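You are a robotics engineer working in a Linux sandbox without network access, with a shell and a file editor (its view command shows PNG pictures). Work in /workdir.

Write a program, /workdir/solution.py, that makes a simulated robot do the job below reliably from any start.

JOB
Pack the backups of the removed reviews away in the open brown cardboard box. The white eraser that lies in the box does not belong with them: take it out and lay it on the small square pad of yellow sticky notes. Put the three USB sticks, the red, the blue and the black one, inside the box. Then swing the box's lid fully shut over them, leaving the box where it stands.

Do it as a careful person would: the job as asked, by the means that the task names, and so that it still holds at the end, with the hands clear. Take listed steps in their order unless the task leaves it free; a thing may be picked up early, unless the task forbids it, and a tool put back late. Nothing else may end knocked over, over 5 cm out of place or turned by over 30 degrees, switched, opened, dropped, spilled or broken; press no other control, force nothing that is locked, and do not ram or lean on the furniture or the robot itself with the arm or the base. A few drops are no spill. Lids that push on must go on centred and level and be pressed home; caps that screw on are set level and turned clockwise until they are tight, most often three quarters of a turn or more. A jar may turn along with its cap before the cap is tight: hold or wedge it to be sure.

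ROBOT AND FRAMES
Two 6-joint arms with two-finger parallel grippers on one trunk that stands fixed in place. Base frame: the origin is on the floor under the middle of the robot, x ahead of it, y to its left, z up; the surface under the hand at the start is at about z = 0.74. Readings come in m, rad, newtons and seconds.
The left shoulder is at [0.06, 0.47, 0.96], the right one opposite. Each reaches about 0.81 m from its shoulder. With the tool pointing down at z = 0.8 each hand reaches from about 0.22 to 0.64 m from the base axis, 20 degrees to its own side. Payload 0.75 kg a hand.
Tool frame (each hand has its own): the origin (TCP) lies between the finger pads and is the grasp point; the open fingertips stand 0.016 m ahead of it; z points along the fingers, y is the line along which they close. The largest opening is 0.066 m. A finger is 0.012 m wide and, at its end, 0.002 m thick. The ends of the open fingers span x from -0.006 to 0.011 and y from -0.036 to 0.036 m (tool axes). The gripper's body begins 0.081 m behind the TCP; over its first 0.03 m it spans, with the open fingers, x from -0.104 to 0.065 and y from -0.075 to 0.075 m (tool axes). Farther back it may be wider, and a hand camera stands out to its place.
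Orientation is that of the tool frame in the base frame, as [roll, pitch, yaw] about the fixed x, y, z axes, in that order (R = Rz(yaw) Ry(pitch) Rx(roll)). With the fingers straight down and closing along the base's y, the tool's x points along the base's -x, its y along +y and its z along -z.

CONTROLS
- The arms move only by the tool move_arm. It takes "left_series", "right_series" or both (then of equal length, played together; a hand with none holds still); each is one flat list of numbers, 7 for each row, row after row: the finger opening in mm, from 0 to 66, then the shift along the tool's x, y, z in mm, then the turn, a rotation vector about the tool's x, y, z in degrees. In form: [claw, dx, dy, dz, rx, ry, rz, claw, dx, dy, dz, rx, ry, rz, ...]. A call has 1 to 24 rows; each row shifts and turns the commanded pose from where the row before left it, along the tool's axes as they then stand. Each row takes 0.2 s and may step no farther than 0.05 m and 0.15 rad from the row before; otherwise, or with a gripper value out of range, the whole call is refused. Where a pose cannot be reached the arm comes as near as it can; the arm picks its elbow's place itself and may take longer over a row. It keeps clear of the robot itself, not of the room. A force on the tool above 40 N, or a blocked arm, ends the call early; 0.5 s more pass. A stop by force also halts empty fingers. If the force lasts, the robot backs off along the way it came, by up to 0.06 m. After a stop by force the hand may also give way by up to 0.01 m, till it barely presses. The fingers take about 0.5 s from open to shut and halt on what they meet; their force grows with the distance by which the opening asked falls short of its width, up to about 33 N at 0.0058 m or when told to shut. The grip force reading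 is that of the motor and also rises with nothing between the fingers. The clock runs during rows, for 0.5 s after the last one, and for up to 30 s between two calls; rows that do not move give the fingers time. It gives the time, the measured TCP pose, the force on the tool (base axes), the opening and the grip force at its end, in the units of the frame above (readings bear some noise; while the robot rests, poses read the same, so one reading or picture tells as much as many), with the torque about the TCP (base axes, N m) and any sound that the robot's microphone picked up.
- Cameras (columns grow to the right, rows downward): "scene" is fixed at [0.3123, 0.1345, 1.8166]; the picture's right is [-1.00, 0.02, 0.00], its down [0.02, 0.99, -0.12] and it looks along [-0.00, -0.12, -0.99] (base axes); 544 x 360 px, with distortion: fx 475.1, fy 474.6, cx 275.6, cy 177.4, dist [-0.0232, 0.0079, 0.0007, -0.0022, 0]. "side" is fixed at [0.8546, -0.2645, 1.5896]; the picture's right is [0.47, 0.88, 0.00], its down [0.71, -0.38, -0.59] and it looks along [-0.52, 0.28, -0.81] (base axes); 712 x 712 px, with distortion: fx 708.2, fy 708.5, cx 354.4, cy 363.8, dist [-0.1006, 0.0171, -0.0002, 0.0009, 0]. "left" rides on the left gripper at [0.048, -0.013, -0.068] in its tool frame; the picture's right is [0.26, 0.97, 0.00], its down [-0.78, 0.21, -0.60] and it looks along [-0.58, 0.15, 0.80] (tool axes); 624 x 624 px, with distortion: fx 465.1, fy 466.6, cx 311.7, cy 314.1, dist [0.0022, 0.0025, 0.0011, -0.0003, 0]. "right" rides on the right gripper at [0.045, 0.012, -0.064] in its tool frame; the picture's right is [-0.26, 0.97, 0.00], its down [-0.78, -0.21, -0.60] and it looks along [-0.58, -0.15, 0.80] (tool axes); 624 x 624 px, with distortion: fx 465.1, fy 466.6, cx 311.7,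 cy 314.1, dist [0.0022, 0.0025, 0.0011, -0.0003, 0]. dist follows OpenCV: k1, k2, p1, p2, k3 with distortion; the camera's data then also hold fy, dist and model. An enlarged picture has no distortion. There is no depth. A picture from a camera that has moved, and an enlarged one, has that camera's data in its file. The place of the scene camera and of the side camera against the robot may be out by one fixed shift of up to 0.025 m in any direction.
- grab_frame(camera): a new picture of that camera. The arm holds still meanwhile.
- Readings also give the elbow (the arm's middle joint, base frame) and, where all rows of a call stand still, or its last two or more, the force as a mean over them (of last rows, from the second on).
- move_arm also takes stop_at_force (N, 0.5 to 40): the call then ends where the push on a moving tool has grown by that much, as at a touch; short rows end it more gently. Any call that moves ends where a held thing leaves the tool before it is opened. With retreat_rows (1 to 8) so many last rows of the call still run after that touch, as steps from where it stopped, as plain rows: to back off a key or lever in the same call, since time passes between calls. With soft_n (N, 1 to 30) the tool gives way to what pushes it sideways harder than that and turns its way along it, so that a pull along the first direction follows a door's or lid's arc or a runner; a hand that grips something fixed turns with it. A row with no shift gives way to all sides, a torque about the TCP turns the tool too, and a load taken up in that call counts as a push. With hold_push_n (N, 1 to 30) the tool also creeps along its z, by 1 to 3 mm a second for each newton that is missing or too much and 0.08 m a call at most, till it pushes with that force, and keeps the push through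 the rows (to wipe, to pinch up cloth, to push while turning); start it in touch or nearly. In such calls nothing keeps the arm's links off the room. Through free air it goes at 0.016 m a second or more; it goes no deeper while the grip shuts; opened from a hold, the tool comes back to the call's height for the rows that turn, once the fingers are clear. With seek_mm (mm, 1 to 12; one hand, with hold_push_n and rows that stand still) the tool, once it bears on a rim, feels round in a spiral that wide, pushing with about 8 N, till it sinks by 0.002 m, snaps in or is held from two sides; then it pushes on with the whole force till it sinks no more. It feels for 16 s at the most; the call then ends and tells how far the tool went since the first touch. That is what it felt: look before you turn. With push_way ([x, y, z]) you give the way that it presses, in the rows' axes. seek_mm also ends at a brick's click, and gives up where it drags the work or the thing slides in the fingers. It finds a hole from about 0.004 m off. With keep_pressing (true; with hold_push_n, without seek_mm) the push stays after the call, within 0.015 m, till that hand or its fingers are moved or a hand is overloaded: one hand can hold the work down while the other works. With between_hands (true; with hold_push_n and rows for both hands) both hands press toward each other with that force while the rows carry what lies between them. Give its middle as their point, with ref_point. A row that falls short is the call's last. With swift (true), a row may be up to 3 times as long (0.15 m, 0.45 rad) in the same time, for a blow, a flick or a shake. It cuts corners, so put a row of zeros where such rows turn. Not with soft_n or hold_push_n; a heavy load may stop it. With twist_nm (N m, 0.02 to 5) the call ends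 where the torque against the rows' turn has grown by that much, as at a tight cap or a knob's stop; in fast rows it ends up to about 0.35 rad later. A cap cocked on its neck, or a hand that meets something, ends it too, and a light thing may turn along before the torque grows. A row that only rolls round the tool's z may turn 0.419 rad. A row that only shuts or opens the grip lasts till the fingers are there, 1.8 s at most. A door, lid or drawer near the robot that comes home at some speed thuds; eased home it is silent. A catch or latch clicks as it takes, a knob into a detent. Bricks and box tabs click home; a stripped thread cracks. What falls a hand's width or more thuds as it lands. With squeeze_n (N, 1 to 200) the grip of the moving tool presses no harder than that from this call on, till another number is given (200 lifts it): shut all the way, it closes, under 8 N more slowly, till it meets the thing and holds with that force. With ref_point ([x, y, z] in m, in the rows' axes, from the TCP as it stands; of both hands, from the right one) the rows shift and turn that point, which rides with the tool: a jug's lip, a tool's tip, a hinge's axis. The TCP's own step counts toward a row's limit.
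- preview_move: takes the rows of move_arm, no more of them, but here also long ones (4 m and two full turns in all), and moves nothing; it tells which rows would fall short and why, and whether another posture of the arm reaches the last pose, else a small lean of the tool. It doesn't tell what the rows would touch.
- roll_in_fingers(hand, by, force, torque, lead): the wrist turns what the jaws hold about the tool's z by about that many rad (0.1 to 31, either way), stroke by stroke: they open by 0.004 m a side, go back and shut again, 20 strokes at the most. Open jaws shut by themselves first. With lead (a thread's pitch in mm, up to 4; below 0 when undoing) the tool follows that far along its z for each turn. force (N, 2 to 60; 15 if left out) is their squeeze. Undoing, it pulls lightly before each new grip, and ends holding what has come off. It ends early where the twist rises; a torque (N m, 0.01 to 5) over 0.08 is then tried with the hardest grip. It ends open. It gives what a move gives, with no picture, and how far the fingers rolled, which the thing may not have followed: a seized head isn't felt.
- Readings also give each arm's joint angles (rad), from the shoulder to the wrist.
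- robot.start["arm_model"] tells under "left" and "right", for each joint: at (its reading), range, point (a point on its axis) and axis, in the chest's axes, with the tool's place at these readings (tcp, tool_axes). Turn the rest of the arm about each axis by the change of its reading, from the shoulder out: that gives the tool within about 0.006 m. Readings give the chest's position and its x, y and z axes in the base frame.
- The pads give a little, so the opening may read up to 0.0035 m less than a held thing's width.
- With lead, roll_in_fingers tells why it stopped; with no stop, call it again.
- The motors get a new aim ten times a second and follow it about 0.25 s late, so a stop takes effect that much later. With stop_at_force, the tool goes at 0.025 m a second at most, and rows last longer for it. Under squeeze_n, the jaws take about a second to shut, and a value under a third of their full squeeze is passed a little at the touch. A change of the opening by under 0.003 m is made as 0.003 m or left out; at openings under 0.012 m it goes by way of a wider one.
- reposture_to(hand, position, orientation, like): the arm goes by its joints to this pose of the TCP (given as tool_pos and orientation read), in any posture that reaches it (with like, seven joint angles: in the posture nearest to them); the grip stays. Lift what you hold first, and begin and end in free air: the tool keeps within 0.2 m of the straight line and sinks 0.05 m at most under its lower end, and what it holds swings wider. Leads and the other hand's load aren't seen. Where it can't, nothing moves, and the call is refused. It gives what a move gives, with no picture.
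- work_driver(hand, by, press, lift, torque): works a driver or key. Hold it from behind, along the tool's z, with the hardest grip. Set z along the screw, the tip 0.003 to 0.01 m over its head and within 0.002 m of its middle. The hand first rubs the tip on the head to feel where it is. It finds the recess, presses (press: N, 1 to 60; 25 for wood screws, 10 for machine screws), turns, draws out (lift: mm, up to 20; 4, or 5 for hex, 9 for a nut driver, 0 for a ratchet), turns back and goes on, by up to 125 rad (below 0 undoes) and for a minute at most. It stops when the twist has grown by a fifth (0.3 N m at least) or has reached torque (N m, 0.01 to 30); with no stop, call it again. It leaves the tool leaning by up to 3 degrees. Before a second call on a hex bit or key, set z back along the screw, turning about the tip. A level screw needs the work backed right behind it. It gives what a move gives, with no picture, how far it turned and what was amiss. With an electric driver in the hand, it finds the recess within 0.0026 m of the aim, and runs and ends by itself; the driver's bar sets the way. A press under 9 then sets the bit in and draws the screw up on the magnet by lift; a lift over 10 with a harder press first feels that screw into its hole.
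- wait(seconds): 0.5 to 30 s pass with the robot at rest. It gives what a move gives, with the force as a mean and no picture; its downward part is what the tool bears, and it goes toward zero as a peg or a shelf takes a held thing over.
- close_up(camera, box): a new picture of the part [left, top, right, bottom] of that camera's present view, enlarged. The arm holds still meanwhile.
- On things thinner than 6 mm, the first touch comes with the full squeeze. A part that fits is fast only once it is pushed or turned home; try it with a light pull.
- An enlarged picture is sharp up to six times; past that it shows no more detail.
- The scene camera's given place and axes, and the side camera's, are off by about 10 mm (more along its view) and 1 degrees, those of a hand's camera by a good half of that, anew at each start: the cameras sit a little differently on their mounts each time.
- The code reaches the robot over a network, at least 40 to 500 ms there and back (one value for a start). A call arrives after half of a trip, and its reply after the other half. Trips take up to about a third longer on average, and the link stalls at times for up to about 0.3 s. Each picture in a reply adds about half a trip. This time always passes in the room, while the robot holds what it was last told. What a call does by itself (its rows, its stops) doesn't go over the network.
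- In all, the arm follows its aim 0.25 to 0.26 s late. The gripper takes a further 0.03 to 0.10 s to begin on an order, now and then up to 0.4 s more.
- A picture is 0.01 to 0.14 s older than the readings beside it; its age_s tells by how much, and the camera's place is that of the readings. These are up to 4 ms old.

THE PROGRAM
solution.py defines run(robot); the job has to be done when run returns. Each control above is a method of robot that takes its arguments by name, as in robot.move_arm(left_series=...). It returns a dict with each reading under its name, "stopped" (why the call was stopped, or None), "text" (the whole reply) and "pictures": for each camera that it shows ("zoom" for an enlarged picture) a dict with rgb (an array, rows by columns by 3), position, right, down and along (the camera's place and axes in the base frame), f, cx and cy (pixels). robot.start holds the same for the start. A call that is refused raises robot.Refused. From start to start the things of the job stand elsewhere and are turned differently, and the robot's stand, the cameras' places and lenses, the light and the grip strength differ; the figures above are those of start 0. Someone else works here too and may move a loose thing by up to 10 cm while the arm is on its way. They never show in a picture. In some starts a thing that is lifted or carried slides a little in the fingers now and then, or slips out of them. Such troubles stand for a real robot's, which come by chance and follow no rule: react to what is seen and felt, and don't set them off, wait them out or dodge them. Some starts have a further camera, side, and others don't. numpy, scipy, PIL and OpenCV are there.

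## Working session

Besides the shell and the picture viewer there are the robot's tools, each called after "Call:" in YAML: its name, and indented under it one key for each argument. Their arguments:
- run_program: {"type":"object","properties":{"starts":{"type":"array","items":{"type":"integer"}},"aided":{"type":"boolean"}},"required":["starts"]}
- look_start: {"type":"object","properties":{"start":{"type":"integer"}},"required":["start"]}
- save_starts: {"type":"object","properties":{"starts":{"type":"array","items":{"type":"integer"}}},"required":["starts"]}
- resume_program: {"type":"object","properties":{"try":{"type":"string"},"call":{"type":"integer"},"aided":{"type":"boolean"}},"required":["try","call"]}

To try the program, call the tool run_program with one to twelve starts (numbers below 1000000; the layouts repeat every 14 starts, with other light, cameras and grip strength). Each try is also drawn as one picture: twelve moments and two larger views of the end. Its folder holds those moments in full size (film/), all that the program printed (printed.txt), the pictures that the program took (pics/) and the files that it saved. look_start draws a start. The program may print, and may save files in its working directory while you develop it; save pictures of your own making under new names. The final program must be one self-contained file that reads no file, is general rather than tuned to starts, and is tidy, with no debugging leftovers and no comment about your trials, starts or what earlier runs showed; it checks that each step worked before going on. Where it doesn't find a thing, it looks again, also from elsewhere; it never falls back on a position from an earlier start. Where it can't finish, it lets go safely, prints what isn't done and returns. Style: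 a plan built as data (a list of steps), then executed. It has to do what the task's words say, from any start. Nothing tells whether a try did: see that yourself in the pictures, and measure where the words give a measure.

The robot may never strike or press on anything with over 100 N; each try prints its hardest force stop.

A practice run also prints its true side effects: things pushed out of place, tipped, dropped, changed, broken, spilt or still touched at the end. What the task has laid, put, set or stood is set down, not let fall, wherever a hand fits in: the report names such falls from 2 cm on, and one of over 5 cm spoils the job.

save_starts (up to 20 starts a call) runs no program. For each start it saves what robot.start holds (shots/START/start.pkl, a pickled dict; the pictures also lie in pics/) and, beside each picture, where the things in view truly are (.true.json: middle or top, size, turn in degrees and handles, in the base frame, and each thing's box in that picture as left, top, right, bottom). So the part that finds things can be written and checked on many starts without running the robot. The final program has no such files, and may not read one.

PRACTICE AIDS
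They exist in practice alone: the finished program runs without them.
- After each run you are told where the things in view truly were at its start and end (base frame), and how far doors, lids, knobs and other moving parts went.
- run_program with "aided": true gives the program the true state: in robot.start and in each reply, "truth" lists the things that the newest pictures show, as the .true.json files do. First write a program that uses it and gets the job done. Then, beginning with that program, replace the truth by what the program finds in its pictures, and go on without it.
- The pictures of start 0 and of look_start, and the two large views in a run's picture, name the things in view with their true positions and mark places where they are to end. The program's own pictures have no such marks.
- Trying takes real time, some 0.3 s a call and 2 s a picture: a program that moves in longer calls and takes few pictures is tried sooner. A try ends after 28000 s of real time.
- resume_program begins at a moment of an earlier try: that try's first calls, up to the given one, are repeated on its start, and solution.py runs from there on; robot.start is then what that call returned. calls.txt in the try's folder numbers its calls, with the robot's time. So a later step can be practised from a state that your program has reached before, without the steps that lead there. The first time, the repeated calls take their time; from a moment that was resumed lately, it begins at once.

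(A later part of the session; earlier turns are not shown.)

```bash
cd /workdir && cat src/10_core.py src/20_vision.py
```

```text
"""Clear the eraser out of the cardboard box, pack the three USB sticks and shut the lid.

The outlines of the box and the small things are fitted in the pictures.  One filter
keeps their places together with the errors of the arms and the cameras, so every
picture also calibrates the robot.  Grips, set-downs and paths are chosen by their
clearance, and the job itself is the list of steps in PLAN at the end of the file.
"""
import collections
import contextlib
import copy
import functools
import itertools

import cv2
import numpy as np
from scipy.sparse.csgraph import dijkstra
from scipy.spatial.transform import Rotation

# ---------------------------------------------------------------- sizes (m, rad)

DESK = 0.74
HANDS = ("left", "right")
STICKS = ("red stick", "blue stick", "black stick")
SIZE = {"eraser": (0.062, 0.022, 0.012), "pad": (0.076, 0.076, 0.010), "box": (0.172, 0.130, 0.074),
        **{name: (0.0455, 0.018, 0.009) for name in STICKS}}
ROUNDING = {"eraser": 0.002, "pad": 0.0, "box": 0.0, **{name: 0.004 for name in STICKS}}    # radius of the edges
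PLUG = 0.0125                             # a stick's plug stands out this far from its coloured body
WALL, FLOOR = 0.003, 0.004                # thickness of the box's walls and floor
HINGE = np.array([0.0, 0.0665, 0.077])    # in the box's frame, whose x runs along the hinge
LID = ((-0.086, -0.134, -0.002), (0.086, 0.0, 0.0))         # corners, in the frame of the hinge
FLAP = ((-0.0763, -0.132, -0.019), (0.0763, -0.130, 0.0))
LID_OPEN = np.radians(105)
TIP = np.array([0.004, 0.0, 0.016])       # midway between the fingertips, in the tool frame
UP = np.array([0.0, 0.0, 1.0])
RANDOM = np.random.default_rng(0)


class Failed(Exception):
    """A step did not work; the text says what was seen or felt."""


# ---------------------------------------------------------------- geometry

def turn(vector):
    """Rotation matrices for rotation vectors."""
    vector = np.asarray(vector, float)
    return cv2.Rodrigues(vector)[0] if vector.ndim == 1 else Rotation.from_rotvec(vector).as_matrix()


def about(axis, angle):
    """Rotation matrices about the coordinate axis 0, 1 or 2."""
    matrix = np.zeros(np.shape(angle) + (3, 3))
    i, j = (axis + 1) % 3, (axis + 2) % 3
    matrix[..., axis, axis] = 1
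    matrix[..., i, i] = matrix[..., j, j] = np.cos(angle)
    matrix[..., j, i] = np.sin(angle)
    matrix[..., i, j] = -np.sin(angle)
    return matrix


def pose(position=(0, 0, 0), rotation=np.eye(3)):
    """4 x 4 poses from positions and rotation matrices."""
    position = np.asarray(position, float)
    out = np.zeros(np.broadcast_shapes(position.shape[:-1], rotation.shape[:-2]) + (4, 4))
    out[..., :3, :3], out[..., :3, 3], out[..., 3, 3] = rotation, position, 1
    return out


def shift(six):
    """The pose for a shift and a rotation vector."""
    return pose(six[:3], turn(six[3:]))


def moved(frame, offset):
    """The poses, shifted along the base's axes."""
    return pose(frame[..., :3, 3] + offset, frame[..., :3, :3])


def inverse(frame):
    back = np.swapaxes(frame[..., :3, :3], -1, -2)
    return pose(-(back @ frame[..., :3, 3:])[..., 0], back)


def apply(frame, points):
    return np.asarray(points) @ np.swapaxes(frame[..., :3, :3], -1, -2) + frame[..., None, :3, 3]


def length(vectors):
    return np.linalg.norm(vectors, axis=-1)


def rotation_vector(matrix):
    return Rotation.from_matrix(matrix).as_rotvec()


def between(one, other, share):
    """The pose that share of the way from one pose to the other."""
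    step = inverse(one) @ other
    return one @ shift(np.r_[step[:3, 3], rotation_vector(step[:3, :3])] * share)


def wrap(angle, period=2 * np.pi):
    return (angle + period / 2) % period - period / 2


def cuboid(low, high):
    return np.array(list(itertools.product(*zip(low, high))), float)


def upright(size):
    """The lowest and highest corner of a cuboid that stands on its frame's origin."""
    return (-size[0] / 2, -size[1] / 2, 0.0), (size[0] / 2, size[1] / 2, size[2])


def core(name):
    """The corners of the block that, grown by the thing's rounding, gives its shape."""
    low, high = upright(SIZE[name])
    return cuboid(np.add(low, ROUNDING[name]), np.subtract(high, ROUNDING[name]))


def lid_frame(angle):
    """The hinge's frame in that of the box, with the lid so far open."""
    return pose(HINGE, about(0, -np.asarray(angle)))


def finger_corners(opening):
    """The eight corners of the tapering end of each finger, in the tool frame."""
    one = np.vstack([cuboid((-0.0012, 0.0002), (0.0088, 0.0017)), cuboid((-0.0212, 0.006), (0.020, 0.026))])
    one = np.c_[one + (0, opening / 2), np.repeat([TIP[2], -0.04], 4)]
    return np.vstack([one, one * (1, -1, 1)])


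class Chain:
    """Kinematics of one arm, in closed form.  Angles count about the base's own senses."""

    def __init__(self, start, hand):
        model = start["arm_model"][hand]
        points = np.array(model["point"])
        upper, fore = points[3] - points[1], points[5] - points[3]
        self.shoulder = points[1] + start["chest position"]
        self.upper, self.fore, self.palm = length(upper), length(fore), length(model["tcp"] - points[5])
        self.reach = self.upper + self.fore
        crank = np.arccos(upper[2] / self.upper) - model["at"][1]
        limits = np.delete(model["range"], 2, axis=0) + np.array([0, crank, -crank, 0, 0, 0])[:, None]
        spare = np.array([0.2, 0.05, 0.1, 0.2, 0.1, 0.15])
        self.low, self.high = limits[:, 0] + spare, limits[:, 1] - spare

    def wrist(self, tool):
        """From the shoulder to the wrist."""
        return tool[..., :3, 3] - self.palm * tool[..., :3, 2] - self.shoulder

    def solve(self, tool):
        """Joint angles for tool poses, elbow up."""
        wrist = self.wrist(tool)
        span = np.clip(length(wrist), 0.05, self.reach - 1e-5)
        azimuth = np.arctan2(wrist[..., 1], wrist[..., 0])
        slope = np.arctan2(length(wrist[..., :2]), wrist[..., 2])
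        rise = np.arccos((self.upper ** 2 + span ** 2 - self.fore ** 2) / (2 * self.upper * span))
        drop = np.arccos((self.fore ** 2 + span ** 2 - self.upper ** 2) / (2 * self.fore * span))
        m = np.swapaxes(about(2, azimuth) @ about(1, slope + drop), -1, -2) @ tool[..., :3, :3]
        return np.stack([azimuth, slope - rise, rise + drop, np.arctan2(m[..., 1, 2], m[..., 0, 2]),
                         np.arccos(np.clip(m[..., 2, 2], -1, 1)), np.arctan2(m[..., 2, 1], -m[..., 2, 0])], -1)

    def links(self, q):
        """Poses of the forearm and the wrist link, both at the wrist's middle, and of the tool."""
        upper = about(2, q[..., 0]) @ about(1, q[..., 1])
        fore = upper @ about(1, q[..., 2]) @ about(2, q[..., 3])
        palm = fore @ about(1, q[..., 4])
        wrist = self.shoulder + self.upper * upper[..., 2] + self.fore * fore[..., 2]
        return pose(wrist, fore), pose(wrist, palm), pose(wrist + self.palm * palm[..., 2], palm @ about(2, q[..., 5]))

    def tool(self, q):
        return self.links(q)[2]

    def strain(self, q):
        """How far the angles lie outside the range in which the arm works well; 0 inside it."""
        low = np.maximum(self.low, (-1.9, -1.0, 0.30, -1.5, 0.35, -np.pi))
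        high = np.minimum(self.high, (1.9, np.pi, 2.6, 1.5, np.pi, np.pi))
        return (np.maximum(low - q, 0) + np.maximum(q - high, 0)).sum(-1)


# ---------------------------------------------------------------- pictures

NEAR = 0.02
CELL = 0.002    # of the top view in which things are sought
CIRCLE = about(2, np.arange(16) * np.pi / 8)[:, 0, :2]


def desk_colour(rgb):
    """The colour of the white desk: that of the bright, nearly grey pixels."""
    pixels = rgb[::4, ::4].reshape(-1, 3) + 4.0
    level = pixels.mean(1)
    greyish = (level > np.percentile(level, 60)) & (pixels.max(1) < 1.35 * pixels.min(1))
    return np.median(pixels[greyish] if greyish.sum() > 50 else pixels, axis=0)


def paint(parts, shape):
    """A mask of convex parts, each given by pixels whose hull it is."""
    mask = np.zeros(shape, np.uint8)
    for part in np.clip(parts, -3e4, 3e4):
        cv2.fillConvexPoly(mask, cv2.convexHull(np.int32(part * 16)), 1, shift=4)
    return mask


class View:
    """One picture: the pose that its camera reports, its lens and its colours."""

    def __init__(self, camera, picture, cast=None):
        self.camera = camera
        axes = np.stack([picture["right"], picture["down"], picture["along"]], 1)
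        self.read = pose(picture["position"], Rotation.from_matrix(axes).as_matrix())
        focal = picture["f"], picture.get("fy", picture["f"])
        self.lens = np.array([[focal[0], 0, picture["cx"]], [0, focal[1], picture["cy"]], [0, 0, 1]])
        self.dist = np.array(picture.get("dist", np.zeros(5)), float)
        white = desk_colour(picture["rgb"])
        self.cast = white / white.mean() if cast is None else cast
        image = (cv2.GaussianBlur(picture["rgb"], (0, 0), 0.6) + np.float32(4)) / np.float32(self.cast)
        self.image = image / np.float32(max(np.percentile(image[::4, ::4].mean(2), 85), 150))
        self.size = np.array(image.shape[1::-1])
        self.scale = focal[0] * max(-self.read[2, 2], 0.5) / (self.read[2, 3] - DESK)    # pixels for a metre of desk
        self.hidden = np.zeros(image.shape[:2], np.uint8)
        self.evidence_cache = {}

    def project(self, corners, rounding=0.0):
        """For each block of eight corners in the camera's frame, pixels whose hull is its picture.

        A single block may be grown by rounding.  What lies behind the lens is cut off.
        """
        blocks = len(corners) // 8
        if rounding:
            x, y, z = corners.mean(0)
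            across = np.array([(z, 0, -x), (-x * y, x * x + z * z, -y * z)])
            corners = (corners + rounding * (CIRCLE @ (across / length(across)[:, None]))[:, None]).reshape(-1, 3)
        if corners[:, 2].min() < NEAR:
            index = np.arange(len(corners))
            neighbours = index[:, None] ^ (1, 2, 4)
            ahead = corners[neighbours[index, corners[neighbours, 2].argmax(1)]]
            share = np.clip((NEAR - corners[:, 2]) / np.maximum(ahead[:, 2] - corners[:, 2], 1e-6), 0, 1)
            corners = corners + share[:, None] * (ahead - corners)
        return self.pixel(corners).reshape(blocks, -1, 2)

    def pixel(self, points):
        """Where points in the camera's frame appear."""
        x, y = np.moveaxis(points[..., :2] / np.maximum(points[..., 2:], NEAR), -1, 0)
        k1, k2, p1, p2 = self.dist[:4]
        r2 = x * x + y * y
        near = r2 < 1.5
        gain = 1 + near * (k1 * r2 + k2 * r2 * r2)
        u = x * gain + near * (2 * p1 * x * y + p2 * (r2 + 2 * x * x))
        v = y * gain + near * (p1 * (r2 + 2 * y * y) + 2 * p2 * x * y)
        return np.stack([u, v], -1) * self.lens.diagonal()[:2] + self.lens[:2, 2]

    def on_level(self, camera, pixels, height):
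        """Where the rays through the pixels meet a level plane."""
        rays = cv2.undistortPoints(np.asarray(pixels, float).reshape(-1, 1, 2), self.lens, self.dist)[:, 0]
        rays = np.c_[rays, np.ones(len(rays))] @ camera[:3, :3].T
        return camera[:3, 3] + rays * (height - camera[2, 3]) / np.minimum(rays[:, 2:], -1e-3)

    def on_desk(self, camera, parts, offset, height):
        """The move, so high over the desk, that shifts the parts by offset pixels."""
        return np.diff(self.on_level(camera, parts.mean((0, 1)) + np.outer((0, 1), offset), DESK + height), axis=0)[0, :2]

    def paint(self, parts):
        return paint(parts, self.hidden.shape)

    def hide(self, corners, margin):
        """Masks convex parts given in the camera's frame, and so many pixels round them."""
        self.hidden |= cv2.dilate(self.paint(self.project(corners)), np.ones((margin, margin), np.uint8))

    def morph(self, image, operation, width):
        """Closes or opens an image by a square of that width on the desk."""
        return cv2.morphologyEx(image, operation, np.ones((3 + 2 * int(self.scale * width / 2),) * 2, np.uint8))

    def relief(self, blue):
        """Over 0 where something narrow stands out bright from the shade round it."""
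        bright = self.morph(np.log(blue) + 9 * self.hidden, cv2.MORPH_CLOSE, 0.002)
        return (bright - self.morph(bright, cv2.MORPH_OPEN, 0.03) - 0.05) / 0.025

    def evidence(self, name, on_desk=True):
        """For each pixel: 1 where it has the thing's colour, -1 where not, 0 where it cannot be told.

        On the white desk, the eraser and the black stick have to be told by their brightness as well.
        """
        if (name, on_desk) not in self.evidence_cache:
            red, green, blue = np.moveaxis(self.image, 2, 0)
            warm, gold, level = np.log(red / green), np.log(green / blue), (red + green + blue) / 3
            brown = np.minimum(np.minimum((warm - 0.12) / 0.07, (gold - 0.17) / 0.09), (gold - 0.55 * warm) / 0.05)
            murk = 5 * np.maximum(0.2 - level, 0)
            tests = {
                "box": lambda: [brown],
                "pad": lambda: [(gold - 0.17) / 0.08, (0.14 + 0.05 * gold - warm) / 0.04, (level - 0.35) / 0.1],
                "eraser": lambda: [(0.24 - gold) / 0.08, (gold + 0.15) / 0.05, (0.3 - warm) / 0.1,
                                   (level - 0.24) / 0.08] + [self.relief(blue)] * on_desk,
                "red stick": lambda: [(warm - 0.33 - 0.5 * np.maximum(gold, 0)) / 0.15],
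                "blue stick": lambda: [(-gold - 0.16) / 0.08, (0.05 - warm) / 0.08],
                "black stick": lambda: [((0.5 if on_desk else 0.85) - level) / 0.12, (0.26 + murk - gold) / 0.08,
                                        (gold + 0.2 + murk / 3) / 0.08, (0.3 + murk / 2 - warm) / 0.1],
                "fingers": lambda: [(0.45 - level) / 0.2, np.maximum(-brown, (0.22 - level) / 0.05)],
            }
            found = np.clip(np.min(tests[name](), axis=0), -1, 1)
            if name == "box":
                found[(level < 0.15) | ((level < 0.42) & (found < 0))] = 0
            elif name != "fingers":
                found = self.morph(found, cv2.MORPH_CLOSE, 0.002)    # covers the lettering
            self.evidence_cache[name, on_desk] = found
        return np.float32(self.evidence_cache[name, on_desk] * (self.hidden == 0))


def extent(parts):
    return np.ptp(parts.reshape(-1, 2), axis=0).max()


def outline(parts):
    """Points along the outline of a union of convex parts, with their normals and the ends of their edges."""
    corners, spacing, rows = parts.reshape(-1, 2), np.clip(extent(parts) / 25, 1.5, 8), []
    hulls = [cv2.convexHull(np.float32(part), returnPoints=False)[:, 0] + k * len(part) for k, part in enumerate(parts)]
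    for hull in hulls:
        others = [np.float32(corners[other]) for other in hulls if other is not hull]
        for i, j in zip(hull, np.roll(hull, -1)):
            edge = corners[j] - corners[i]
            count = int(min(length(edge) / spacing + 0.25, 80))
            normal = np.array([edge[1], -edge[0]]) / max(length(edge), 1e-6)
            normal *= np.sign(normal @ (corners[i] - corners[hull].mean(0)))
            for point in corners[i] + np.outer(np.arange(count) + 0.5, edge) / max(count, 1):
                if all(cv2.pointPolygonTest(other, tuple(point + 2 * normal), False) < 0 for other in others):
                    rows.append((*point, *normal, i, j))
    rows = np.array(rows).reshape(-1, 6)
    return rows[:, :2], rows[:, 2:4], rows[:, 4:].astype(int)


def across_edges(image, points, normals, steps):
    """The image's values so many pixels outward from each of the points."""
    grid = np.float32(points[:, None] + np.asarray(steps)[:, None] * normals[:, None])
    return cv2.remap(image, grid[..., 0], grid[..., 1], cv2.INTER_LINEAR, borderValue=0)


def match_edges(view, evidence, parts, span):
    """Seeks the thing's edge up to span pixels across its expected outline: the sharpest step near where its colour ends."""
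    points, normals, ends = outline(parts)
    if not len(ends):
        return points, normals, ends
    width, slack = int(np.clip(span // 3, 3, 8)), int(np.clip(extent(parts) / 25, 1, 6))
    reach, steps = span + slack + width, np.arange(-span, span + 1)
    sums = np.cumsum(across_edges(evidence, points, normals, np.arange(-reach - 1, reach + 1)), axis=1)
    inside = (sums[:, width:-width - 1] - sums[:, :-2 * width - 1]) / width
    outside = (sums[:, width + 1:-width] - sums[:, 2 * width + 1:]) / width
    inside, outside = (cv2.dilate(side, np.ones((1, 2 * slack + 1), np.uint8))[:, slack:-slack] for side in (inside, outside))
    change = (inside + outside) * (inside > 0.35) * (outside > 0.35)
    profile = np.sqrt(across_edges(view.image, points, normals, np.arange(-span - 2, span + 3)))
    sharpness = length(profile[:, 4:] + profile[:, 3:-1] - profile[:, 1:-3] - profile[:, :-4])
    if len(parts) == 1:    # sheen and shade may blur a small thing's colour, but leave its edge sharp
        seen = across_edges(evidence, points, normals, np.arange(-span - 3, span + 4)) != 0
        change = np.maximum(change, 0.9 * (sharpness > 0.4) * seen[:, :-6] * seen[:, 6:])
    best = (change * np.sqrt(sharpness) * (1 - 0.3 * (steps / span) ** 2)).argmax(1)
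    points = points + normals * steps[best, None]
    profile = across_edges(view.image, points, normals, np.arange(-3, 4))
    contrast = profile[:, 0] - profile[:, -1]
    inner = np.einsum("nkc,nc->nk", profile - profile[:, -1:], contrast) / ((contrast ** 2).sum(1, keepdims=True) + 1e-6)
    points += normals * (np.clip(inner, 0, 1).sum(1, keepdims=True) - 3.5)
    good = (change[np.arange(len(best)), best] > 0.8) & (points > 4).all(1) & (points < view.size - 5).all(1)
    return points[good], normals[good], ends[good]


def count_visible(evidence, parts):
    """The number of outline points at which the picture can tell the thing from its ground."""
    points, normals, _ = outline(parts)
    if not len(points):
        return 0
    inside, outside = across_edges(evidence, points, normals, (-3, 3)).T
    return int(((inside != 0) & (outside != 0 if len(parts) == 1 else outside < 0)).sum())


def edge_errors(parts, matches):
    """How many pixels the model's edges lie outside the matched ones."""
    points, normals, ends = matches
    one, other = parts.reshape(-1, 2)[ends.T]
    across = (other - one)[:, ::-1] * (1, -1) / length(other - one)[:, None]
    return ((one - points) * across).sum(1) * np.sign((across * normals).sum(1))


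Fit = collections.namedtuple("Fit", "mean cov fitting visible chi_square")


def fit_outline(view, evidence, draw, mean, cov, parts, span):
    """Finds the parameters, of that prior mean and cov, for which draw() gives the outline in the picture.

    The search begins at the parts and goes span pixels far.
    The result also counts the outline's points that fit and those that could.
    """
    root = np.linalg.cholesky(cov + 1e-12 * np.eye(len(mean)))
    z, spans = np.zeros(len(mean)), [span]
    while spans[-1] > 4:
        spans.append(max(int(spans[-1] * 0.6), 4))
    for span in spans + [4]:
        matches = match_edges(view, evidence, parts, span)
        if len(matches[0]) < 8:
            return Fit(mean, cov, 0, 0, 0.0)
        errors = edge_errors(draw(mean + root @ z), matches)
        jacobian = np.stack([edge_errors(draw(mean + root @ (z + 1e-3 * e)), matches) - errors for e in np.eye(len(z))], 1) / 1e-3
        scale, weight = span / 5, np.ones(len(errors))
        noise = scale * max(1.0, len(errors) / 30) ** 0.5
        for _ in range(8):
            information = jacobian.T @ (jacobian * weight[:, None]) / noise ** 2 + np.eye(len(z))
            step = -np.linalg.solve(information, jacobian.T @ (weight * errors) / noise ** 2 + z)
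            weight = 1 / (1 + ((errors + jacobian @ step) / scale) ** 2)
        z = z + step
        parts = draw(mean + root @ z)
    fitting = int((np.abs(edge_errors(parts, matches)) < 1.5).sum())
    return Fit(mean + root @ z, root @ np.linalg.inv(information) @ root.T, fitting, count_visible(evidence, parts), z @ z)


def best_shift(evidence, parts, span):
    """The shift of at most span pixels at which the parts cover the most evidence, and that amount.

    Round a single part, a rim of the same colour counts against it.
    """
    scale = 0.25 if extent(parts) > 150 else 0.5 if extent(parts) > 50 else 1.0
    pad = int(span * scale)
    small = np.pad(cv2.resize(evidence, None, fx=scale, fy=scale, interpolation=cv2.INTER_AREA), pad)
    mask = np.float32(paint((parts + 0.5) * scale - 0.5 + pad, small.shape))
    if len(parts) == 1:
        mask = 2 * mask - cv2.dilate(mask, np.ones((5, 5), np.uint8))
    _, amount, _, place = cv2.minMaxLoc(cv2.matchTemplate(np.pad(small, pad), mask, cv2.TM_CCORR))
    return (np.array(place) - pad) / scale, amount / scale ** 2


def likely_places(plan, size):
    """Cells of a top view's evidence, with a yaw and a score, at which a patch of that size stands out.  Best first."""
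    offsets = np.moveaxis(np.mgrid[-30:31, -30:31], 0, -1) * CELL
    yaws, scores = np.arange(24) * np.pi / 24, []
    for yaw in yaws:
        beyond = (np.abs(offsets @ about(2, yaw)[:2, :2]) - np.array(size[:2]) / 2).max(-1)
        patch, rim = beyond < -0.001, (beyond > 0.002) & (beyond < 0.007)
        scores.append(cv2.filter2D(plan, -1, (patch / patch.sum() - rim / rim.sum()) / 2, borderType=cv2.BORDER_CONSTANT))
    best = np.max(scores, axis=0)
    peaks = np.argwhere((best > 0.5) & (best == cv2.dilate(best, np.ones((15, 15), np.uint8))))
    places = [((i, j), yaws[np.argmax([score[i, j] for score in scores])], best[i, j]) for i, j in peaks]
    return sorted(places, key=lambda place: -place[2])


def fit_grip(view, name, lens, grip):
    """The pose in the tool frame of a held thing, which may have slid or turned between the fingers."""
    def slid(x):
        return pose(TIP + x[:3], turn(x[3:])) @ pose(-TIP) @ grip

    def draw(x):
        return view.project(apply(lens @ slid(x), core(name)), ROUNDING[name])

    spread = np.diag(np.square([0.006, 0.0007, 0.002, 0.02, 0.1, 0.02]))
    fit = fit_outline(view, view.evidence(name, name in STICKS), draw, np.zeros(6), spread, draw(np.zeros(6)), 36)
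    LOG("grip", name, *fit[2:4], "%.1f" % fit.chi_square, fit.mean)  #DEV
    return slid(fit.mean) if fit.fitting > max(20, 0.6 * fit.visible) and fit.chi_square < 30 else grip
```

```bash
cd /workdir && cat src/30_world.py
```

```text
# ---------------------------------------------------------------- what is known

# Standard deviations of: joint offsets, the shift and turn of the arm's foot, those of the hand.
ARM_ERROR = np.r_[0.02, 0.015, 0.02, 0.04, 0.045, 0.05, [0.005] * 3, [0.006] * 3, [0.0025] * 3, [0.005] * 3]
FIXED_CAMERA_ERROR = np.r_[0.015, 0.015, 0.02, [0.018] * 3]
MOUNT_ERROR = np.r_[[0.005] * 3, [0.006] * 3]
PICTURE_ERROR = np.r_[[0.0005] * 3, [0.002] * 3]


class World:
    """A Kalman filter over the errors of arms and cameras and the places of the things.

    A thing's state is x, y, yaw and, for the box, the lid's angle, else the height of its foot.
    """

    def __init__(self, start):
        self.mean, self.cov, self.slots = np.zeros(0), np.zeros((0, 0)), {}
        self.chain = {hand: Chain(start, hand) for hand in HANDS}
        self.fixed = [camera for camera in ("scene", "side") if camera in start["pictures"]]
        self.cast, self.read_mount, self.mount, self.mounted = {}, {}, {}, set()
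        self.reserved = {}    # stick: the place kept free for it, in the box's frame
        for camera, picture in start["pictures"].items():
            view = View(camera, picture)
            self.cast[camera] = view.cast
            if camera in HANDS:
                self.read_mount[camera] = self.mount[camera] = inverse(read_tool(start, camera)) @ view.read
                self.begin(camera, np.zeros(18), ARM_ERROR)
            else:
                self.begin(camera, np.zeros(6), FIXED_CAMERA_ERROR)

    def begin(self, name, mean, sigma):
        """Starts the estimate of something afresh."""
        if name not in self.slots:
            self.slots[name] = len(self.mean) + np.arange(len(mean))
            self.mean, self.cov = np.r_[self.mean, mean], np.pad(self.cov, (0, len(mean)))
        slot = self.slots[name]
        self.mean[slot], self.cov[slot, :], self.cov[:, slot] = mean, 0, 0
        self.loosen(name, sigma)

    def loosen(self, name, sigma):
        self.cov[self.slots[name], self.slots[name]] += np.square(sigma)

    def lay(self, name, frame):
        """Notes that a thing was let go of at about this pose, where it may rest on another."""
        floor = self.floor_at(frame[:3, 3], name)
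        raised = max(frame[2, 3] - DESK - floor - 0.002, 0)
        state = (*frame[:2, 3], np.arctan2(frame[1, 0], frame[0, 0]), floor + raised)
        self.begin(name, state, (0.008, 0.008, 0.15, 0.0005 + raised))

    def set_lid(self, angle):
        self.mean[self.slots["box"][3]] = angle

    def copy(self):
        twin = copy.copy(self)
        twin.mean, twin.cov, twin.slots = self.mean.copy(), self.cov.copy(), dict(self.slots)
        return twin

    def restore(self, twin):
        self.mean, self.cov, self.slots = twin.mean.copy(), twin.cov.copy(), dict(twin.slots)

    def forget(self, name):
        self.slots.pop(name, None)

    def __contains__(self, name):
        return name in self.slots

    def __getitem__(self, name):
        return self.mean[self.slots[name]].copy()

    def frame(self, name, state=None):
        """The pose of a thing's foot."""
        x, y, yaw, last = self[name] if state is None else state
        return pose((x, y, DESK if name == "box" else DESK + last), about(2, yaw))

    def corners(self, name, state=None, block=None):
        """The corners of a thing's blocks."""
        state = self[name] if state is None else state
        points = core(name) if block is None else block
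        if name == "box":
            points = np.vstack([points, apply(lid_frame(state[3]), np.vstack([cuboid(*LID), cuboid(*FLAP)]))])
        return apply(self.frame(name, state), points)

    def in_box(self, point, margin=0.0):
        local = apply(inverse(self.frame("box")), [(*point[:2], DESK)])[0]
        return bool((np.abs(local[:2]) < np.array(SIZE["box"][:2]) / 2 - margin).all())

    def covered(self, name):
        """Whether a stick lies in the box with another one over it."""
        others = [self[other] for other in STICKS if other != name and other in self]
        return name in STICKS and self.in_box(self[name]) and any(length(other[:2] - self[name][:2]) < 0.03 for other in others)

    def foot(self, hand, error):
        shoulder = self.chain[hand].shoulder
        return pose(shoulder) @ shift(error[6:12]) @ pose(-shoulder)

    def true_tool(self, hand, read, error=None):
        """Where the tool truly is when it reads so."""
        chain, error = self.chain[hand], self[hand] if error is None else error
        q = chain.solve(read)
        plain, offset = chain.tool(np.stack([q, q + error[:6]]))
        return self.foot(hand, error) @ offset @ inverse(plain) @ read @ shift(error[12:])

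    def joints(self, hand, tool):
        """The joint angles, as they would read, at which the tool truly has these poses."""
        error = self[hand]
        return self.chain[hand].solve(inverse(self.foot(hand, error)) @ tool @ inverse(shift(error[12:]))) - error[:6]

    def links(self, hand, q):
        """True poses of forearm, wrist link and tool at these joint readings."""
        error = self[hand]
        fore, palm, tool = (self.foot(hand, error) @ link for link in self.chain[hand].links(q + error[:6]))
        return fore, palm, tool @ shift(error[12:])

    def strain(self, hand, q):
        """How far joint readings lie outside the arm's good range, as read or in truth."""
        chain = self.chain[hand]
        return np.maximum(chain.strain(q), chain.strain(q + self[hand][:6] * (0, 0, 1, 0, 0, 0)))

    def camera(self, view, error=None):
        """The true pose of the camera that took a picture."""
        name = view.camera
        if name in HANDS:
            return self.true_tool(name, view.read @ inverse(self.read_mount[name]), error) @ self.mount[name]
        return view.read @ shift(self[name] if error is None else error)

    def pixels(self, view, name, state=None, block=None):
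        return view.project(apply(inverse(self.camera(view)), self.corners(name, state, block)), ROUNDING[name])

    def fit_mount(self, view, opening):
        """Finds where a hand's camera sits from the outline of the fingers."""
        def draw(error):
            return view.project(apply(inverse(self.read_mount[view.camera] @ shift(error)), finger_corners(opening)))

        evidence, first = view.evidence("fingers"), draw(np.zeros(6))
        first = first + best_shift(evidence, first, 80)[0]
        fit = fit_outline(view, evidence, draw, np.zeros(6), np.diag(MOUNT_ERROR ** 2), first, 40)
        if fit.fitting >= 60:
            self.mount[view.camera] = self.read_mount[view.camera] @ shift(fit.mean)
            self.mounted.add(view.camera)
        LOG("mount", view.camera, fit.fitting, fit.mean)  #DEV

    def evidence(self, view, name, inside):
        """The thing's evidence, without what the box hides of things inside or outside it."""
        if name == "box" or "box" not in self:
            return view.evidence(name)
        box = self.pixels(view, "box")
        hidden = view.paint(box[1:] if inside else box)
        if inside:
            hidden |= 1 - view.paint(box[:1, 1::2])
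        reach = 3 + 2 * int(min(extent(box) / 60, 8))
        return view.evidence(name, not inside) * (cv2.dilate(hidden, np.ones((reach, reach), np.uint8)) == 0)

    def floor_at(self, point, name):
        """The height over the desk of what a thing at this point lies on."""
        if "box" in self and self.in_box(point):
            return FLOOR
        if name != "pad" and "pad" in self and length(point[:2] - self["pad"][:2]) < SIZE["pad"][0] / 2:
            return SIZE["pad"][2]
        return 0.0

    def candidates(self, view, name):
        """States, each with a score, at which the picture has a patch of the thing's colour and size."""
        cells, found = np.moveaxis(np.mgrid[0.19:0.7:CELL, -0.56:0.6:CELL], 0, -1), []
        for inside in (False, True):
            height = np.full(cells.shape[:2], DESK + inside * FLOOR + 0.7 * SIZE[name][2])
            pixels = view.pixel(apply(inverse(self.camera(view)), np.dstack([cells, height])))
            plan = cv2.remap(self.evidence(view, name, inside), np.float32(pixels), None, cv2.INTER_LINEAR)
            found += [(np.r_[cells[cell], yaw, self.floor_at(cells[cell], name)], score)
                      for cell, yaw, score in likely_places(plan, SIZE[name]) if self.in_box(cells[cell]) == inside]
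        return found

    def spot(self, view, name, near=None, possible=None):
        """Looks for a small thing wherever it is possible, and rather near a point.  Tells whether it is in the picture."""
        ranked = [(score - (0 if near is None else length(state[:2] - near[:2])), state)
                  for state, score in self.candidates(view, name) if possible is None or possible(state)]
        for _, state in sorted(ranked, key=lambda entry: -entry[0])[:4]:
            kept = self.copy()
            self.begin(name, state, (0.02, 0.02, 0.3, 0.0005))
            if self.fuse_thing(view, name, 0.62):
                return True
            self.restore(kept)
        return False

    def best_cover(self, view, name):
        """The state near its estimate at which a small thing covers its colour best, and the share in view that has it."""
        evidence, options = self.evidence(view, name, self.in_box(self[name])), []
        for twist in np.linspace(-0.3, 0.3, 7):
            state = self[name] + (0, 0, twist, 0)
            parts = self.pixels(view, name, state)
            offset, amount = best_shift(evidence, parts, 0.35 * extent(parts) + 3)
            state[:2] += view.on_desk(self.camera(view), parts, offset, state[3] + SIZE[name][2] / 2)
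            options.append((amount * (1 - 0.1 * abs(twist)), state, parts + offset))
        _, state, parts = max(options, key=lambda option: option[0])
        within, area = evidence[view.paint(parts) > 0], cv2.contourArea(cv2.convexHull(np.float32(parts[0])))
        return state, (within > 0).sum() / max((within != 0).sum(), 0.3 * area)

    def fuse_thing(self, view, name, needed=0.5):
        """Takes in a small thing's outline, sought from where its colour is.

        A stick's dark plug may pass for its body, and of the eraser only the top may look white.
        """
        state, share = self.best_cover(view, name)
        ahead, block = np.array([np.cos(state[2]), np.sin(state[2]), 0, 0]), core(name)
        trials = [(state, block)]
        if name in STICKS:
            trials += [(state + slide * ahead, block) for slide in (-PLUG / 2, PLUG / 2)]
        if name == "eraser":
            trials.append((state, np.c_[block[:, :2], np.full(8, block[:, 2].max())]))
        starts = [(block, self.pixels(view, name, state, block)) for state, block in trials]
        LOG("cover", name, "%.2f" % share)  #DEV
        return share > needed - 0.1 and self.fuse(view, name, starts, int(4 + extent(starts[0][1]) / 16), needed)

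    def changed_at(self, first, latest, name, state):
        """False if two pictures of a fixed camera both show a thing's place, and show it alike."""
        place = cv2.dilate(latest.paint(self.pixels(latest, name, state)), np.ones((7, 7), np.uint8)) > 0
        shown = place & (latest.paint(self.pixels(latest, "box")) == 0) & (latest.hidden == 0)
        change = cv2.GaussianBlur(np.log(latest.image.mean(2) / first.image.mean(2)), (0, 0), 1.2)
        return shown.sum() < 0.5 * place.sum() + 50 or np.ptp(change[shown]) > 0.09

    def box_guesses(self, views, lids):
        """A few unlike states of the box that cover the brown best in all the pictures; the first gives their place."""
        point, scored, guesses = self.brown_spot(views[0]), [], []
        camera = self.camera(views[0])
        for yaw, lid in itertools.product(np.radians(np.arange(0, 360, 6)), lids if point is not None else ()):
            state, score = np.r_[point[:2], yaw, lid], 0.0
            for view in views:
                parts = self.pixels(view, "box", state)
                offset, cover = best_shift(view.evidence("box"), parts, 0.22 * view.lens[0, 0])
                score += cover / max(np.maximum(view.evidence("box"), 0).sum(), 1000)
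                if view is views[0]:
                    state[:2] += view.on_desk(camera, parts, offset, 0.09)
            scored.append((score, state))
        for _, state in sorted(scored, key=lambda entry: -entry[0]):
            if len(guesses) < 3 and all(length(wrap(state[2:] - guess[2:])) > 0.6 for guess in guesses):
                guesses.append(state)
        return guesses

    def brown_spot(self, view):
        """The middle of the largest patch of cardboard within reach, or None."""
        _, _, stats, middles = cv2.connectedComponentsWithStats(np.uint8(view.evidence("box") > 0.3))
        camera = self.camera(view)
        for k in 1 + np.argsort(-stats[1:, cv2.CC_STAT_AREA])[:5]:
            point = view.on_level(camera, middles[k], DESK + 0.08)[0]
            area = stats[k, cv2.CC_STAT_AREA] * (length(point - camera[:3, 3]) / view.lens[0, 0]) ** 2
            if area > 0.006 and within_reach(point):
                return point
        return None

    def fuse_box(self, view, span=0):
        """Takes in the box's outline, which may lie up to span pixels from where it is expected."""
        first = self.pixels(view, "box")
        if span:
            first = first + best_shift(view.evidence("box"), first, span)[0]
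        return self.fuse(view, "box", [(None, first)], 24 if view.camera in HANDS else 8)

    def box_misfit(self, view):
        """The share of the box's picture that disagrees with its estimate by more than a few millimetres."""
        evidence, mask = view.evidence("box"), view.paint(self.pixels(view, "box"))
        lens = apply(inverse(self.frame("box")), self.camera(view)[None, :3, 3])
        nearest = min(block_distance(lens, *upright(SIZE["box"])), block_distance(seen_from(lid_frame(self["box"][3]), lens), *LID))
        rim, ring = view.lens[0, 0] * 0.007 / max(nearest[0], NEAR), 60 if view.camera in HANDS else 24
        within, beyond = (cv2.distanceTransform(side, cv2.DIST_L2, 3) - rim for side in (mask, 1 - mask))
        wrong = (evidence[within > 0] < -0.5).sum() + (evidence[(beyond > 0) & (beyond < ring)] > 0.5).sum()
        return wrong / max((evidence[mask > 0] != 0).sum(), 0.04 * mask.size if view.camera in HANDS else 500)

    def fuse(self, view, name, starts, span, needed=0.5):
        """Fits a thing's outline in a picture and takes it in.  Tells whether the needed share of it agreed.

        Each of the starts is a block for the thing's shape and the parts at which to begin; the best fit counts.
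        """
        slots = np.r_[self.slots[view.camera], self.slots[name]]
        count = len(self.slots[view.camera])
        lookup = {}

        def draw(block, x):
            key = x[:count].tobytes()
            if key not in lookup:
                lookup[key] = self.camera(view, x[:count])
            corners = self.corners(name, x[count:-6], block)
            return view.project(apply(inverse(lookup[key] @ shift(x[-6:])), corners), ROUNDING[name])

        mean, prior = np.r_[self.mean[slots], np.zeros(6)], self.cov[np.ix_(slots, slots)]
        cov = np.diag(np.r_[np.zeros(len(slots)), PICTURE_ERROR ** 2])
        cov[:-6, :-6] = prior
        evidence = self.evidence(view, name, self.in_box(self[name]))
        fits = [fit_outline(view, evidence, functools.partial(draw, block), mean, cov, first, span) for block, first in starts]
        fit = max(fits, key=lambda fit: fit.fitting)
        LOG("fuse", view.camera, name, *fit[2:4], round(fit.chi_square, 1))  #DEV
        if fit.fitting < max(14, needed * fit.visible) or fit.chi_square > 40:
            return False
        gain = np.linalg.solve(prior + 1e-12 * np.eye(len(slots)), self.cov[slots]).T
        self.mean += gain @ (fit.mean - mean)[:-6]
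        self.cov -= gain @ (prior - fit.cov[:-6, :-6]) @ gain.T
        self.cov = (self.cov + self.cov.T) / 2
        return True


def read_tool(reply, hand):
    return pose(reply[hand + "_tool_pos"], Rotation.from_euler("xyz", reply[hand + "_orientation"]).as_matrix())


def within_reach(point):
    return 0.15 < point[0] < 0.72 and abs(point[1]) < 0.62


def nearest_hand(point):
    return "left" if point[1] > 0 else "right"


def other_hand(hand):
    return HANDS[1 - HANDS.index(hand)]
```

```bash
cd /workdir && sed -n 1,260p src/40_plan.py
```

```text
# ---------------------------------------------------------------- clearance

def skin(corners, spacing):
    """Points over the surface of a block with eight corners, given in mm or as cuboid() orders them."""
    block = np.reshape(corners, (2, 2, 2, 3))
    counts = [2 + int(length(np.diff(block, axis=k)).max() / spacing) for k in range(3)]
    grid = np.stack(np.meshgrid(*[np.linspace(0, 1, n) for n in counts], indexing="ij"), -1).reshape(-1, 3)
    grid = grid[((grid == 0) | (grid == 1)).any(1)]
    return np.einsum("ni,nj,nk,ijkc->nc", *np.stack([1 - grid.T, grid.T], -1), block)


def taper(front, back, spacing):
    """The skin between two rectangles, each (x0, x1, y0, y1, z) in mm."""
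    corners = [(x, y, end[4]) for end in (front, back) for x in end[:2] for y in end[2:4]]
    return skin(np.array(corners) / 1000, spacing)


FINGER = np.vstack([taper((-1.2, 8.8, 0.2, 1.7, 16), (-21, 20, 6, 26, -40), 0.009),
                    taper((-24, 24, 6, 27, -47), (-28, 28, 6, 28, -56), 0.015),
                    taper((-21, 21, 6, 27, -64), (-21, 21, 6, 27, -75), 0.025)])
GRIPPER = np.vstack([taper((-19, 19, -76, 76, -75), (-27, 27, -76, 76, -98), 0.012),
                     taper((-40, 40, -20, 20, -95), (-30, 30, -24, 24, -135), 0.018),
                     taper((-106, -50, -27, 27, -90), (-106, -35, -27, 27, -145), 0.018)])
WRIST_LINK = taper((-30, 30, -32, 32, 70), (-20, 20, -32, 32, -20), 0.018)
FOREARM = np.vstack([taper((-25, 25, -32, 32, 15), (-25, 25, -32, 32, -110), 0.018),
                     taper((-18, 18, -18, 18, -120), (-18, 18, -18, 18, -280), 0.019)])
PLATFORM = ((-0.3, -0.7, 0.70), (0.205, 0.7, 0.865))


def block_distance(points, low, high):
    """Signed distance of points from a block along the axes."""
    low, high = np.float32(low), np.float32(high)
    x, y, z = (np.abs(points[..., k] - (low[k] + high[k]) / 2) - (high[k] - low[k]) / 2 for k in range(3))
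    outside = np.sqrt(np.maximum(x, 0) ** 2 + np.maximum(y, 0) ** 2 + np.maximum(z, 0) ** 2)
    return outside + np.minimum(np.maximum(np.maximum(x, y), z), 0)


def wall_distance(points, inside):
    """Signed distance from the box's walls for points in its frame; beyond the walls all counts as solid."""
    if not inside:
        return block_distance(points, *upright(SIZE["box"]))
    flat = np.minimum(*(SIZE["box"][k] / 2 - WALL - np.abs(points[..., k]) for k in range(2)))
    above = points[..., 2] - SIZE["box"][2]
    return np.hypot(np.maximum(flat, 0), np.maximum(above, 0)) + np.minimum(np.maximum(flat, above), 0)


def full_size(name):
    """A thing's size, with room for a stick's plug at either end."""
    return np.array(SIZE[name]) + (2 * PLUG * (name in STICKS), 0, 0)


def seen_from(frame, points):
    return apply(np.float32(inverse(frame)), points)


def arm_hull(world, hand, q):
    """Corners of blocks that hold the gripper and the forearm."""
    fore, _, tool = world.links(hand, q)
    return np.vstack([apply(tool, cuboid((-0.12, -0.09, -0.22), (0.08, 0.09, -0.06))),
                      apply(tool, cuboid((-0.04, -0.07, -0.06), (0.04, 0.07, 0.03))),
                      apply(fore, cuboid((-0.05, -0.05, -0.35), (0.05, 0.05, 0.04)))])


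class Room:
    """Measures how near one arm, and what it holds, comes to the things round it."""

    def __init__(self, world, hand, held=None, grip=None, ignore=(), inside=None):
        self.world, self.hand, self.inside = world, hand, inside
        self.lid = np.array(LID)
        if inside is not None:
            self.lid[int(inside), 2] = 0.03 if inside else -0.03
        lens = world.mount[hand] @ pose((0, 0, -0.012))
        self.gripper = np.vstack([GRIPPER, apply(lens, skin(cuboid([-0.009] * 3, [0.009] * 3), 0.012))])
        self.load = np.zeros((0, 3)) if held is None else apply(grip, skin(cuboid(*upright(full_size(held))), 0.012))
        others = [name for name in ("eraser", "pad") + STICKS if name in world and name != held and name not in ignore]
        self.things = [(name, world.frame(name)) for name in others]

    def points(self, q, opening, load=None):
        """Points of the load and fingers, and of the rest of the arm."""
        fore, palm, tool = map(np.float32, self.world.links(self.hand, q))
        finger = FINGER + np.multiply.outer(np.asarray(opening) / 2, (0, 1, 0))[..., None, :]
        near = [apply(tool, np.float32(part)) for part in (self.load if load is None else load, finger, finger * (1, -1, 1))]
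        far = [apply(frame, np.float32(part)) for frame, part in ((tool, self.gripper), (palm, WRIST_LINK), (fore, FOREARM))]
        return np.concatenate(near, -2), np.concatenate(far, -2)

    def gaps(self, q, opening, load=None):
        """The least distances from the box's walls, its lid, the furniture and the small things."""
        near, far = self.points(q, opening, load)
        both, box = np.concatenate([near, far], -2), self.world.frame("box")
        walls = wall_distance(seen_from(box, both), self.inside).min(-1)
        local = seen_from(box @ lid_frame(self.world["box"][3]), both)
        cover = np.minimum(block_distance(local, *self.lid), block_distance(local, *FLAP)).min(-1)
        furniture = np.minimum(far[..., 2].min(-1) - DESK - 0.02, block_distance(both[..., ::3, :], *PLATFORM).min(-1))
        things = np.ones(walls.shape)
        for name, frame in self.things:
            low, high = upright(full_size(name))
            if (length(near[..., 0, :] - frame[:3, 3]) < 0.15).any():
                things = np.minimum(things, block_distance(seen_from(frame, near), low - 0.05 * UP, high).min(-1))
        return np.stack([walls, cover, furniture, things], -1)

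    def height(self, q, opening):
        """How high the lowest point of fingers and load is over the desk."""
        return self.points(q, opening)[0][..., 2].min(-1) - DESK


def crowding(gap):
    """The cost of coming so near to something."""
    return np.exp(-np.maximum(gap, 0) / 0.004) * 10 + np.exp(-np.maximum(gap, 0) / 0.015) * 2 + np.maximum(-gap, 0) * 4000


def awkwardness(world, hand, q):
    """The cost of postures: barred beyond the joints' range, and worse with a straight elbow, which feels forces badly."""
    return 400 * world.strain(hand, q) + 10 * np.maximum(0.9 - q[..., 2], 0) ** 2 + 200 * np.maximum(0.6 - q[..., 2], 0) ** 2


def minimise(cost, low, high, quick, start=None):
    """Searches a box of parameters by differential evolution.  quick is a cheap part of the cost, to sift by."""
    random = np.random.default_rng(0)
    low, high = np.array(low, float), np.array(high, float)
    if start is None:
        pool = random.uniform(low, high, (8000, len(low)))
        pool = pool[np.argsort(quick(pool) + random.uniform(0, 40, 8000))[:500]]
    else:
        pool = np.clip(start + random.normal(0, 0.03, (30, len(low))) * (high - low) * (np.arange(30) > 0)[:, None], low, high)
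    costs = cost(pool)
    for count in np.linspace(70, 20, 70).astype(int)[0 if start is None else 55:]:
        order = np.argsort(costs)[:count]
        pool, costs = pool[order], costs[order]
        leader, one, other = (pool[random.integers(n, size=count)] for n in (count // 4, count, count))
        young = pool + random.uniform(0.4, 0.9, (count, 1)) * (leader - pool + one - other) * (random.random(pool.shape) < 0.85)
        young = np.where(young < low, (pool + low) / 2, np.where(young > high, (pool + high) / 2, young))
        hopeful = np.flatnonzero(quick(young) < costs)
        if len(hopeful):
            young_costs = cost(young[hopeful])
            better = young_costs < costs[hopeful]
            pool[hopeful[better]], costs[hopeful[better]] = young[hopeful[better]], young_costs[better]
    return pool[costs.argmin()], costs.min()


class Roadmap:
    """Finds a way between two postures that is clear of things, short, low, and keeps a load over the desk."""

    def __init__(self, room, begin, end, opening):
        self.room, self.opening, self.ends = room, opening, np.stack([begin, end])
        self.end_marks, self.end_gaps = self.marks(self.ends), self.gap(self.ends)

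    def marks(self, q):
        """Where the fingertips and the far end of the gripper are."""
        return apply(self.room.world.links(self.room.hand, q)[2], [TIP, (-0.08, 0, -0.1)])

    def gap(self, q):
        return np.minimum(self.room.gaps(q, self.opening).min(-1), self.room.height(q, self.opening) - 0.03)

    def lack(self, q):
        """How much clearance is lacking.  Less of it is asked for near the ends."""
        away = length(self.marks(q)[:, None] - self.end_marks).max(-1)
        return np.maximum(np.minimum(0.035, (self.end_gaps + 0.25 * away).min(-1) - 0.003) - self.gap(q), 0)

    def leg_lack(self, a, b):
        return self.lack(np.linspace(a, b, 2 + int(np.abs(b - a) @ (0.6, 0.6, 0.35, 0.2, 0.2, 0.08) / 0.02))).max()

    def toll(self, q):
        """What it costs to turn a corner in these postures, in metres of way."""
        x, _, z = self.marks(q)[:, 0].T
        over_the_edge = np.maximum(0.33 - x, 0) * (len(self.room.load) > 0)
        unknown = np.maximum(x - max(self.end_marks[:, 0, 0].max(), 0.5), 0)
        return (0.05 + 0.05 * awkwardness(self.room.world, self.room.hand, q) + 0.5 * np.maximum(z - DESK - 0.15, 0)
                + 2 * over_the_edge + 5 * unknown)

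    def corners(self, route):
        """Clear postures round a route; those round the straight way are lifted."""
        world, hand, count = self.room.world, self.room.hand, 300
        near = route[RANDOM.integers(1, len(route) - 1, count // 2)] if len(route) > 2 else np.zeros((0, 6))
        q = route[0] + np.clip(RANDOM.uniform(-0.4, 1.4, (count - len(near), 1)), 0, 1) * (route[-1] - route[0])
        lift = RANDOM.uniform(0, 0.2, (len(q), 1))
        raised = world.joints(hand, moved(world.links(hand, q)[2], lift * UP))
        q = np.where(world.strain(hand, raised)[:, None] == 0, raised, q - lift * (0, 2.2, -1, 0, 0, 0))
        q = np.vstack([near, q])
        q += RANDOM.normal(0, 1, q.shape) * RANDOM.uniform(0, 0.15, (len(q), 1)) * (0.6, 0.6, 1.2, 1.5, 1.5, 1.5)
        q = q[world.strain(hand, q) == 0]
        return q[self.lack(q) < 0.003][:70]

    def cheapest(self, nodes):
        """The cheapest route from the first node to the second, and its lack.  Only promising legs are checked."""
        marks, tolls, lacks = self.marks(nodes), self.toll(nodes), {}
        costs = length(marks[:, None] - marks).max(-1) + (tolls[:, None] + tolls) / 2
        while True:
            before, route = dijkstra(costs, indices=1, return_predecessors=True)[1], [0]
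            while route[-1] != 1:
                route.append(before[route[-1]])
            legs = [tuple(sorted(leg)) for leg in zip(route, route[1:])]
            leg = min(set(legs) - set(lacks), default=None)
            if leg is None:
                return nodes[route], max(lacks[leg] for leg in legs)
            lacks[leg] = self.leg_lack(*nodes[list(leg)])
            costs[leg] = costs[leg[::-1]] = costs[leg] + 60 * lacks[leg]

    def path(self):
        """The corners of the way and its end."""
        route, lack = self.ends, self.leg_lack(*self.ends)
        for search in range(8):
            if lack == 0 and len(route) == 2 or search > 1 and lack < 0.002 * (search - 1):
                LOG("path", len(route), "short %.4f" % lack, "trials", search)  #DEV
                return list(route[1:])
            route, lack = self.cheapest(np.vstack([self.ends, route[1:-1], self.corners(route)]))
        raise Failed(f"the {self.room.hand} arm has no clear way")


def pointing_down(yaw, lean=(0.0, 0.0)):
    """Tool rotations with the fingers down and the wrist leaning toward the base's x and y by lean."""
    lean = np.asarray(lean, float)
    tilt = np.stack([-lean[..., 1], lean[..., 0], np.zeros(lean.shape[:-1])], -1)
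    return turn(tilt) @ about(2, yaw) @ about(1, np.pi)


def plan_view(world, hand, points, distance, roll=None, lowest=DESK + 0.28):
    """Joint angles at which the hand's camera sees the points from above, clear of the fingers."""
    middle, mount = np.mean(points, axis=0), world.mount[hand]
    room = Room(world, hand) if "box" in world else None

    def joints(p):
        rotation = pointing_down(p[:, 0], p[:, 1:3])
        ray = np.c_[p[:, 3:5], np.ones(len(p))]
        aim = apply(mount, ray / length(ray)[:, None] * p[:, 5:6] * distance)
        return world.joints(hand, pose(middle - (rotation @ aim[..., None])[..., 0], rotation))

    def quick(p):
        q = joints(p)
        tool = world.links(hand, q)[2]
        seen = apply(inverse(tool @ mount), points)
        x, y = np.moveaxis(seen[..., :2] / np.maximum(seen[..., 2:], 0.01), -1, 0)
        outside = np.maximum(np.maximum(np.abs(x), np.abs(y)) - 0.58, 0) + np.maximum(np.minimum(np.abs(x) - 0.2, y + 0.28), 0)
        sight = tool[:, :3, 3] + tool[:, :3, :3] @ mount[:3, 3] - middle
        return (awkwardness(world, hand, q) / 4 + 30 * outside.mean(-1) + 200 * np.maximum(lowest - tool[:, 2, 3], 0)
                + 100 * np.maximum(0.24 - tool[:, 0, 3], 0) + 6 * (length(sight[:, :2]) / length(sight)) ** 2
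                + 2 * length(p[:, 1:3]) ** 2 + 3 * (p[:, 5] - 1) ** 2 + 3 * np.abs(q[:, 5] - (roll or 0)) * (0.1 if roll is None else 1))

    def cost(p):
        return quick(p) + (crowding(room.gaps(joints(p), 0.066).min(-1) - 0.03) if room and lowest < DESK + 0.27 else 0)

    return joints(minimise(cost, (-np.pi, -0.6, -0.6, -0.3, -0.5, 0.8), (np.pi, 0.6, 0.6, 0.3, 0.1, 1.6), quick)[0][None])[0]


APPROACH = np.array([0.0, 0.2, 0.55, 1.0])    # shares of the way up from a grip or a set-down that are checked


def fingertips(opening):
    """The outer corners of the two fingertips, in the tool frame."""
    return TIP + cuboid((-0.005, -1), (0.005, 1))[:, [0, 1, 1]] * np.stack(
        np.broadcast_arrays(1, np.asarray(opening) / 2 + 0.002, 0), -1)[..., None, :]


def column(world, hand, tool, offset):
    """Joint angles along the straight way from the tool's poses to those shifted by offset."""
    return world.joints(hand, moved(tool[:, None], APPROACH[:, None] * offset[:, None]))


def hold(along, pitch, height=0.002):
    """A thing's pose in the tool frame, gripped so far along it with the fingers so much pitched."""
```

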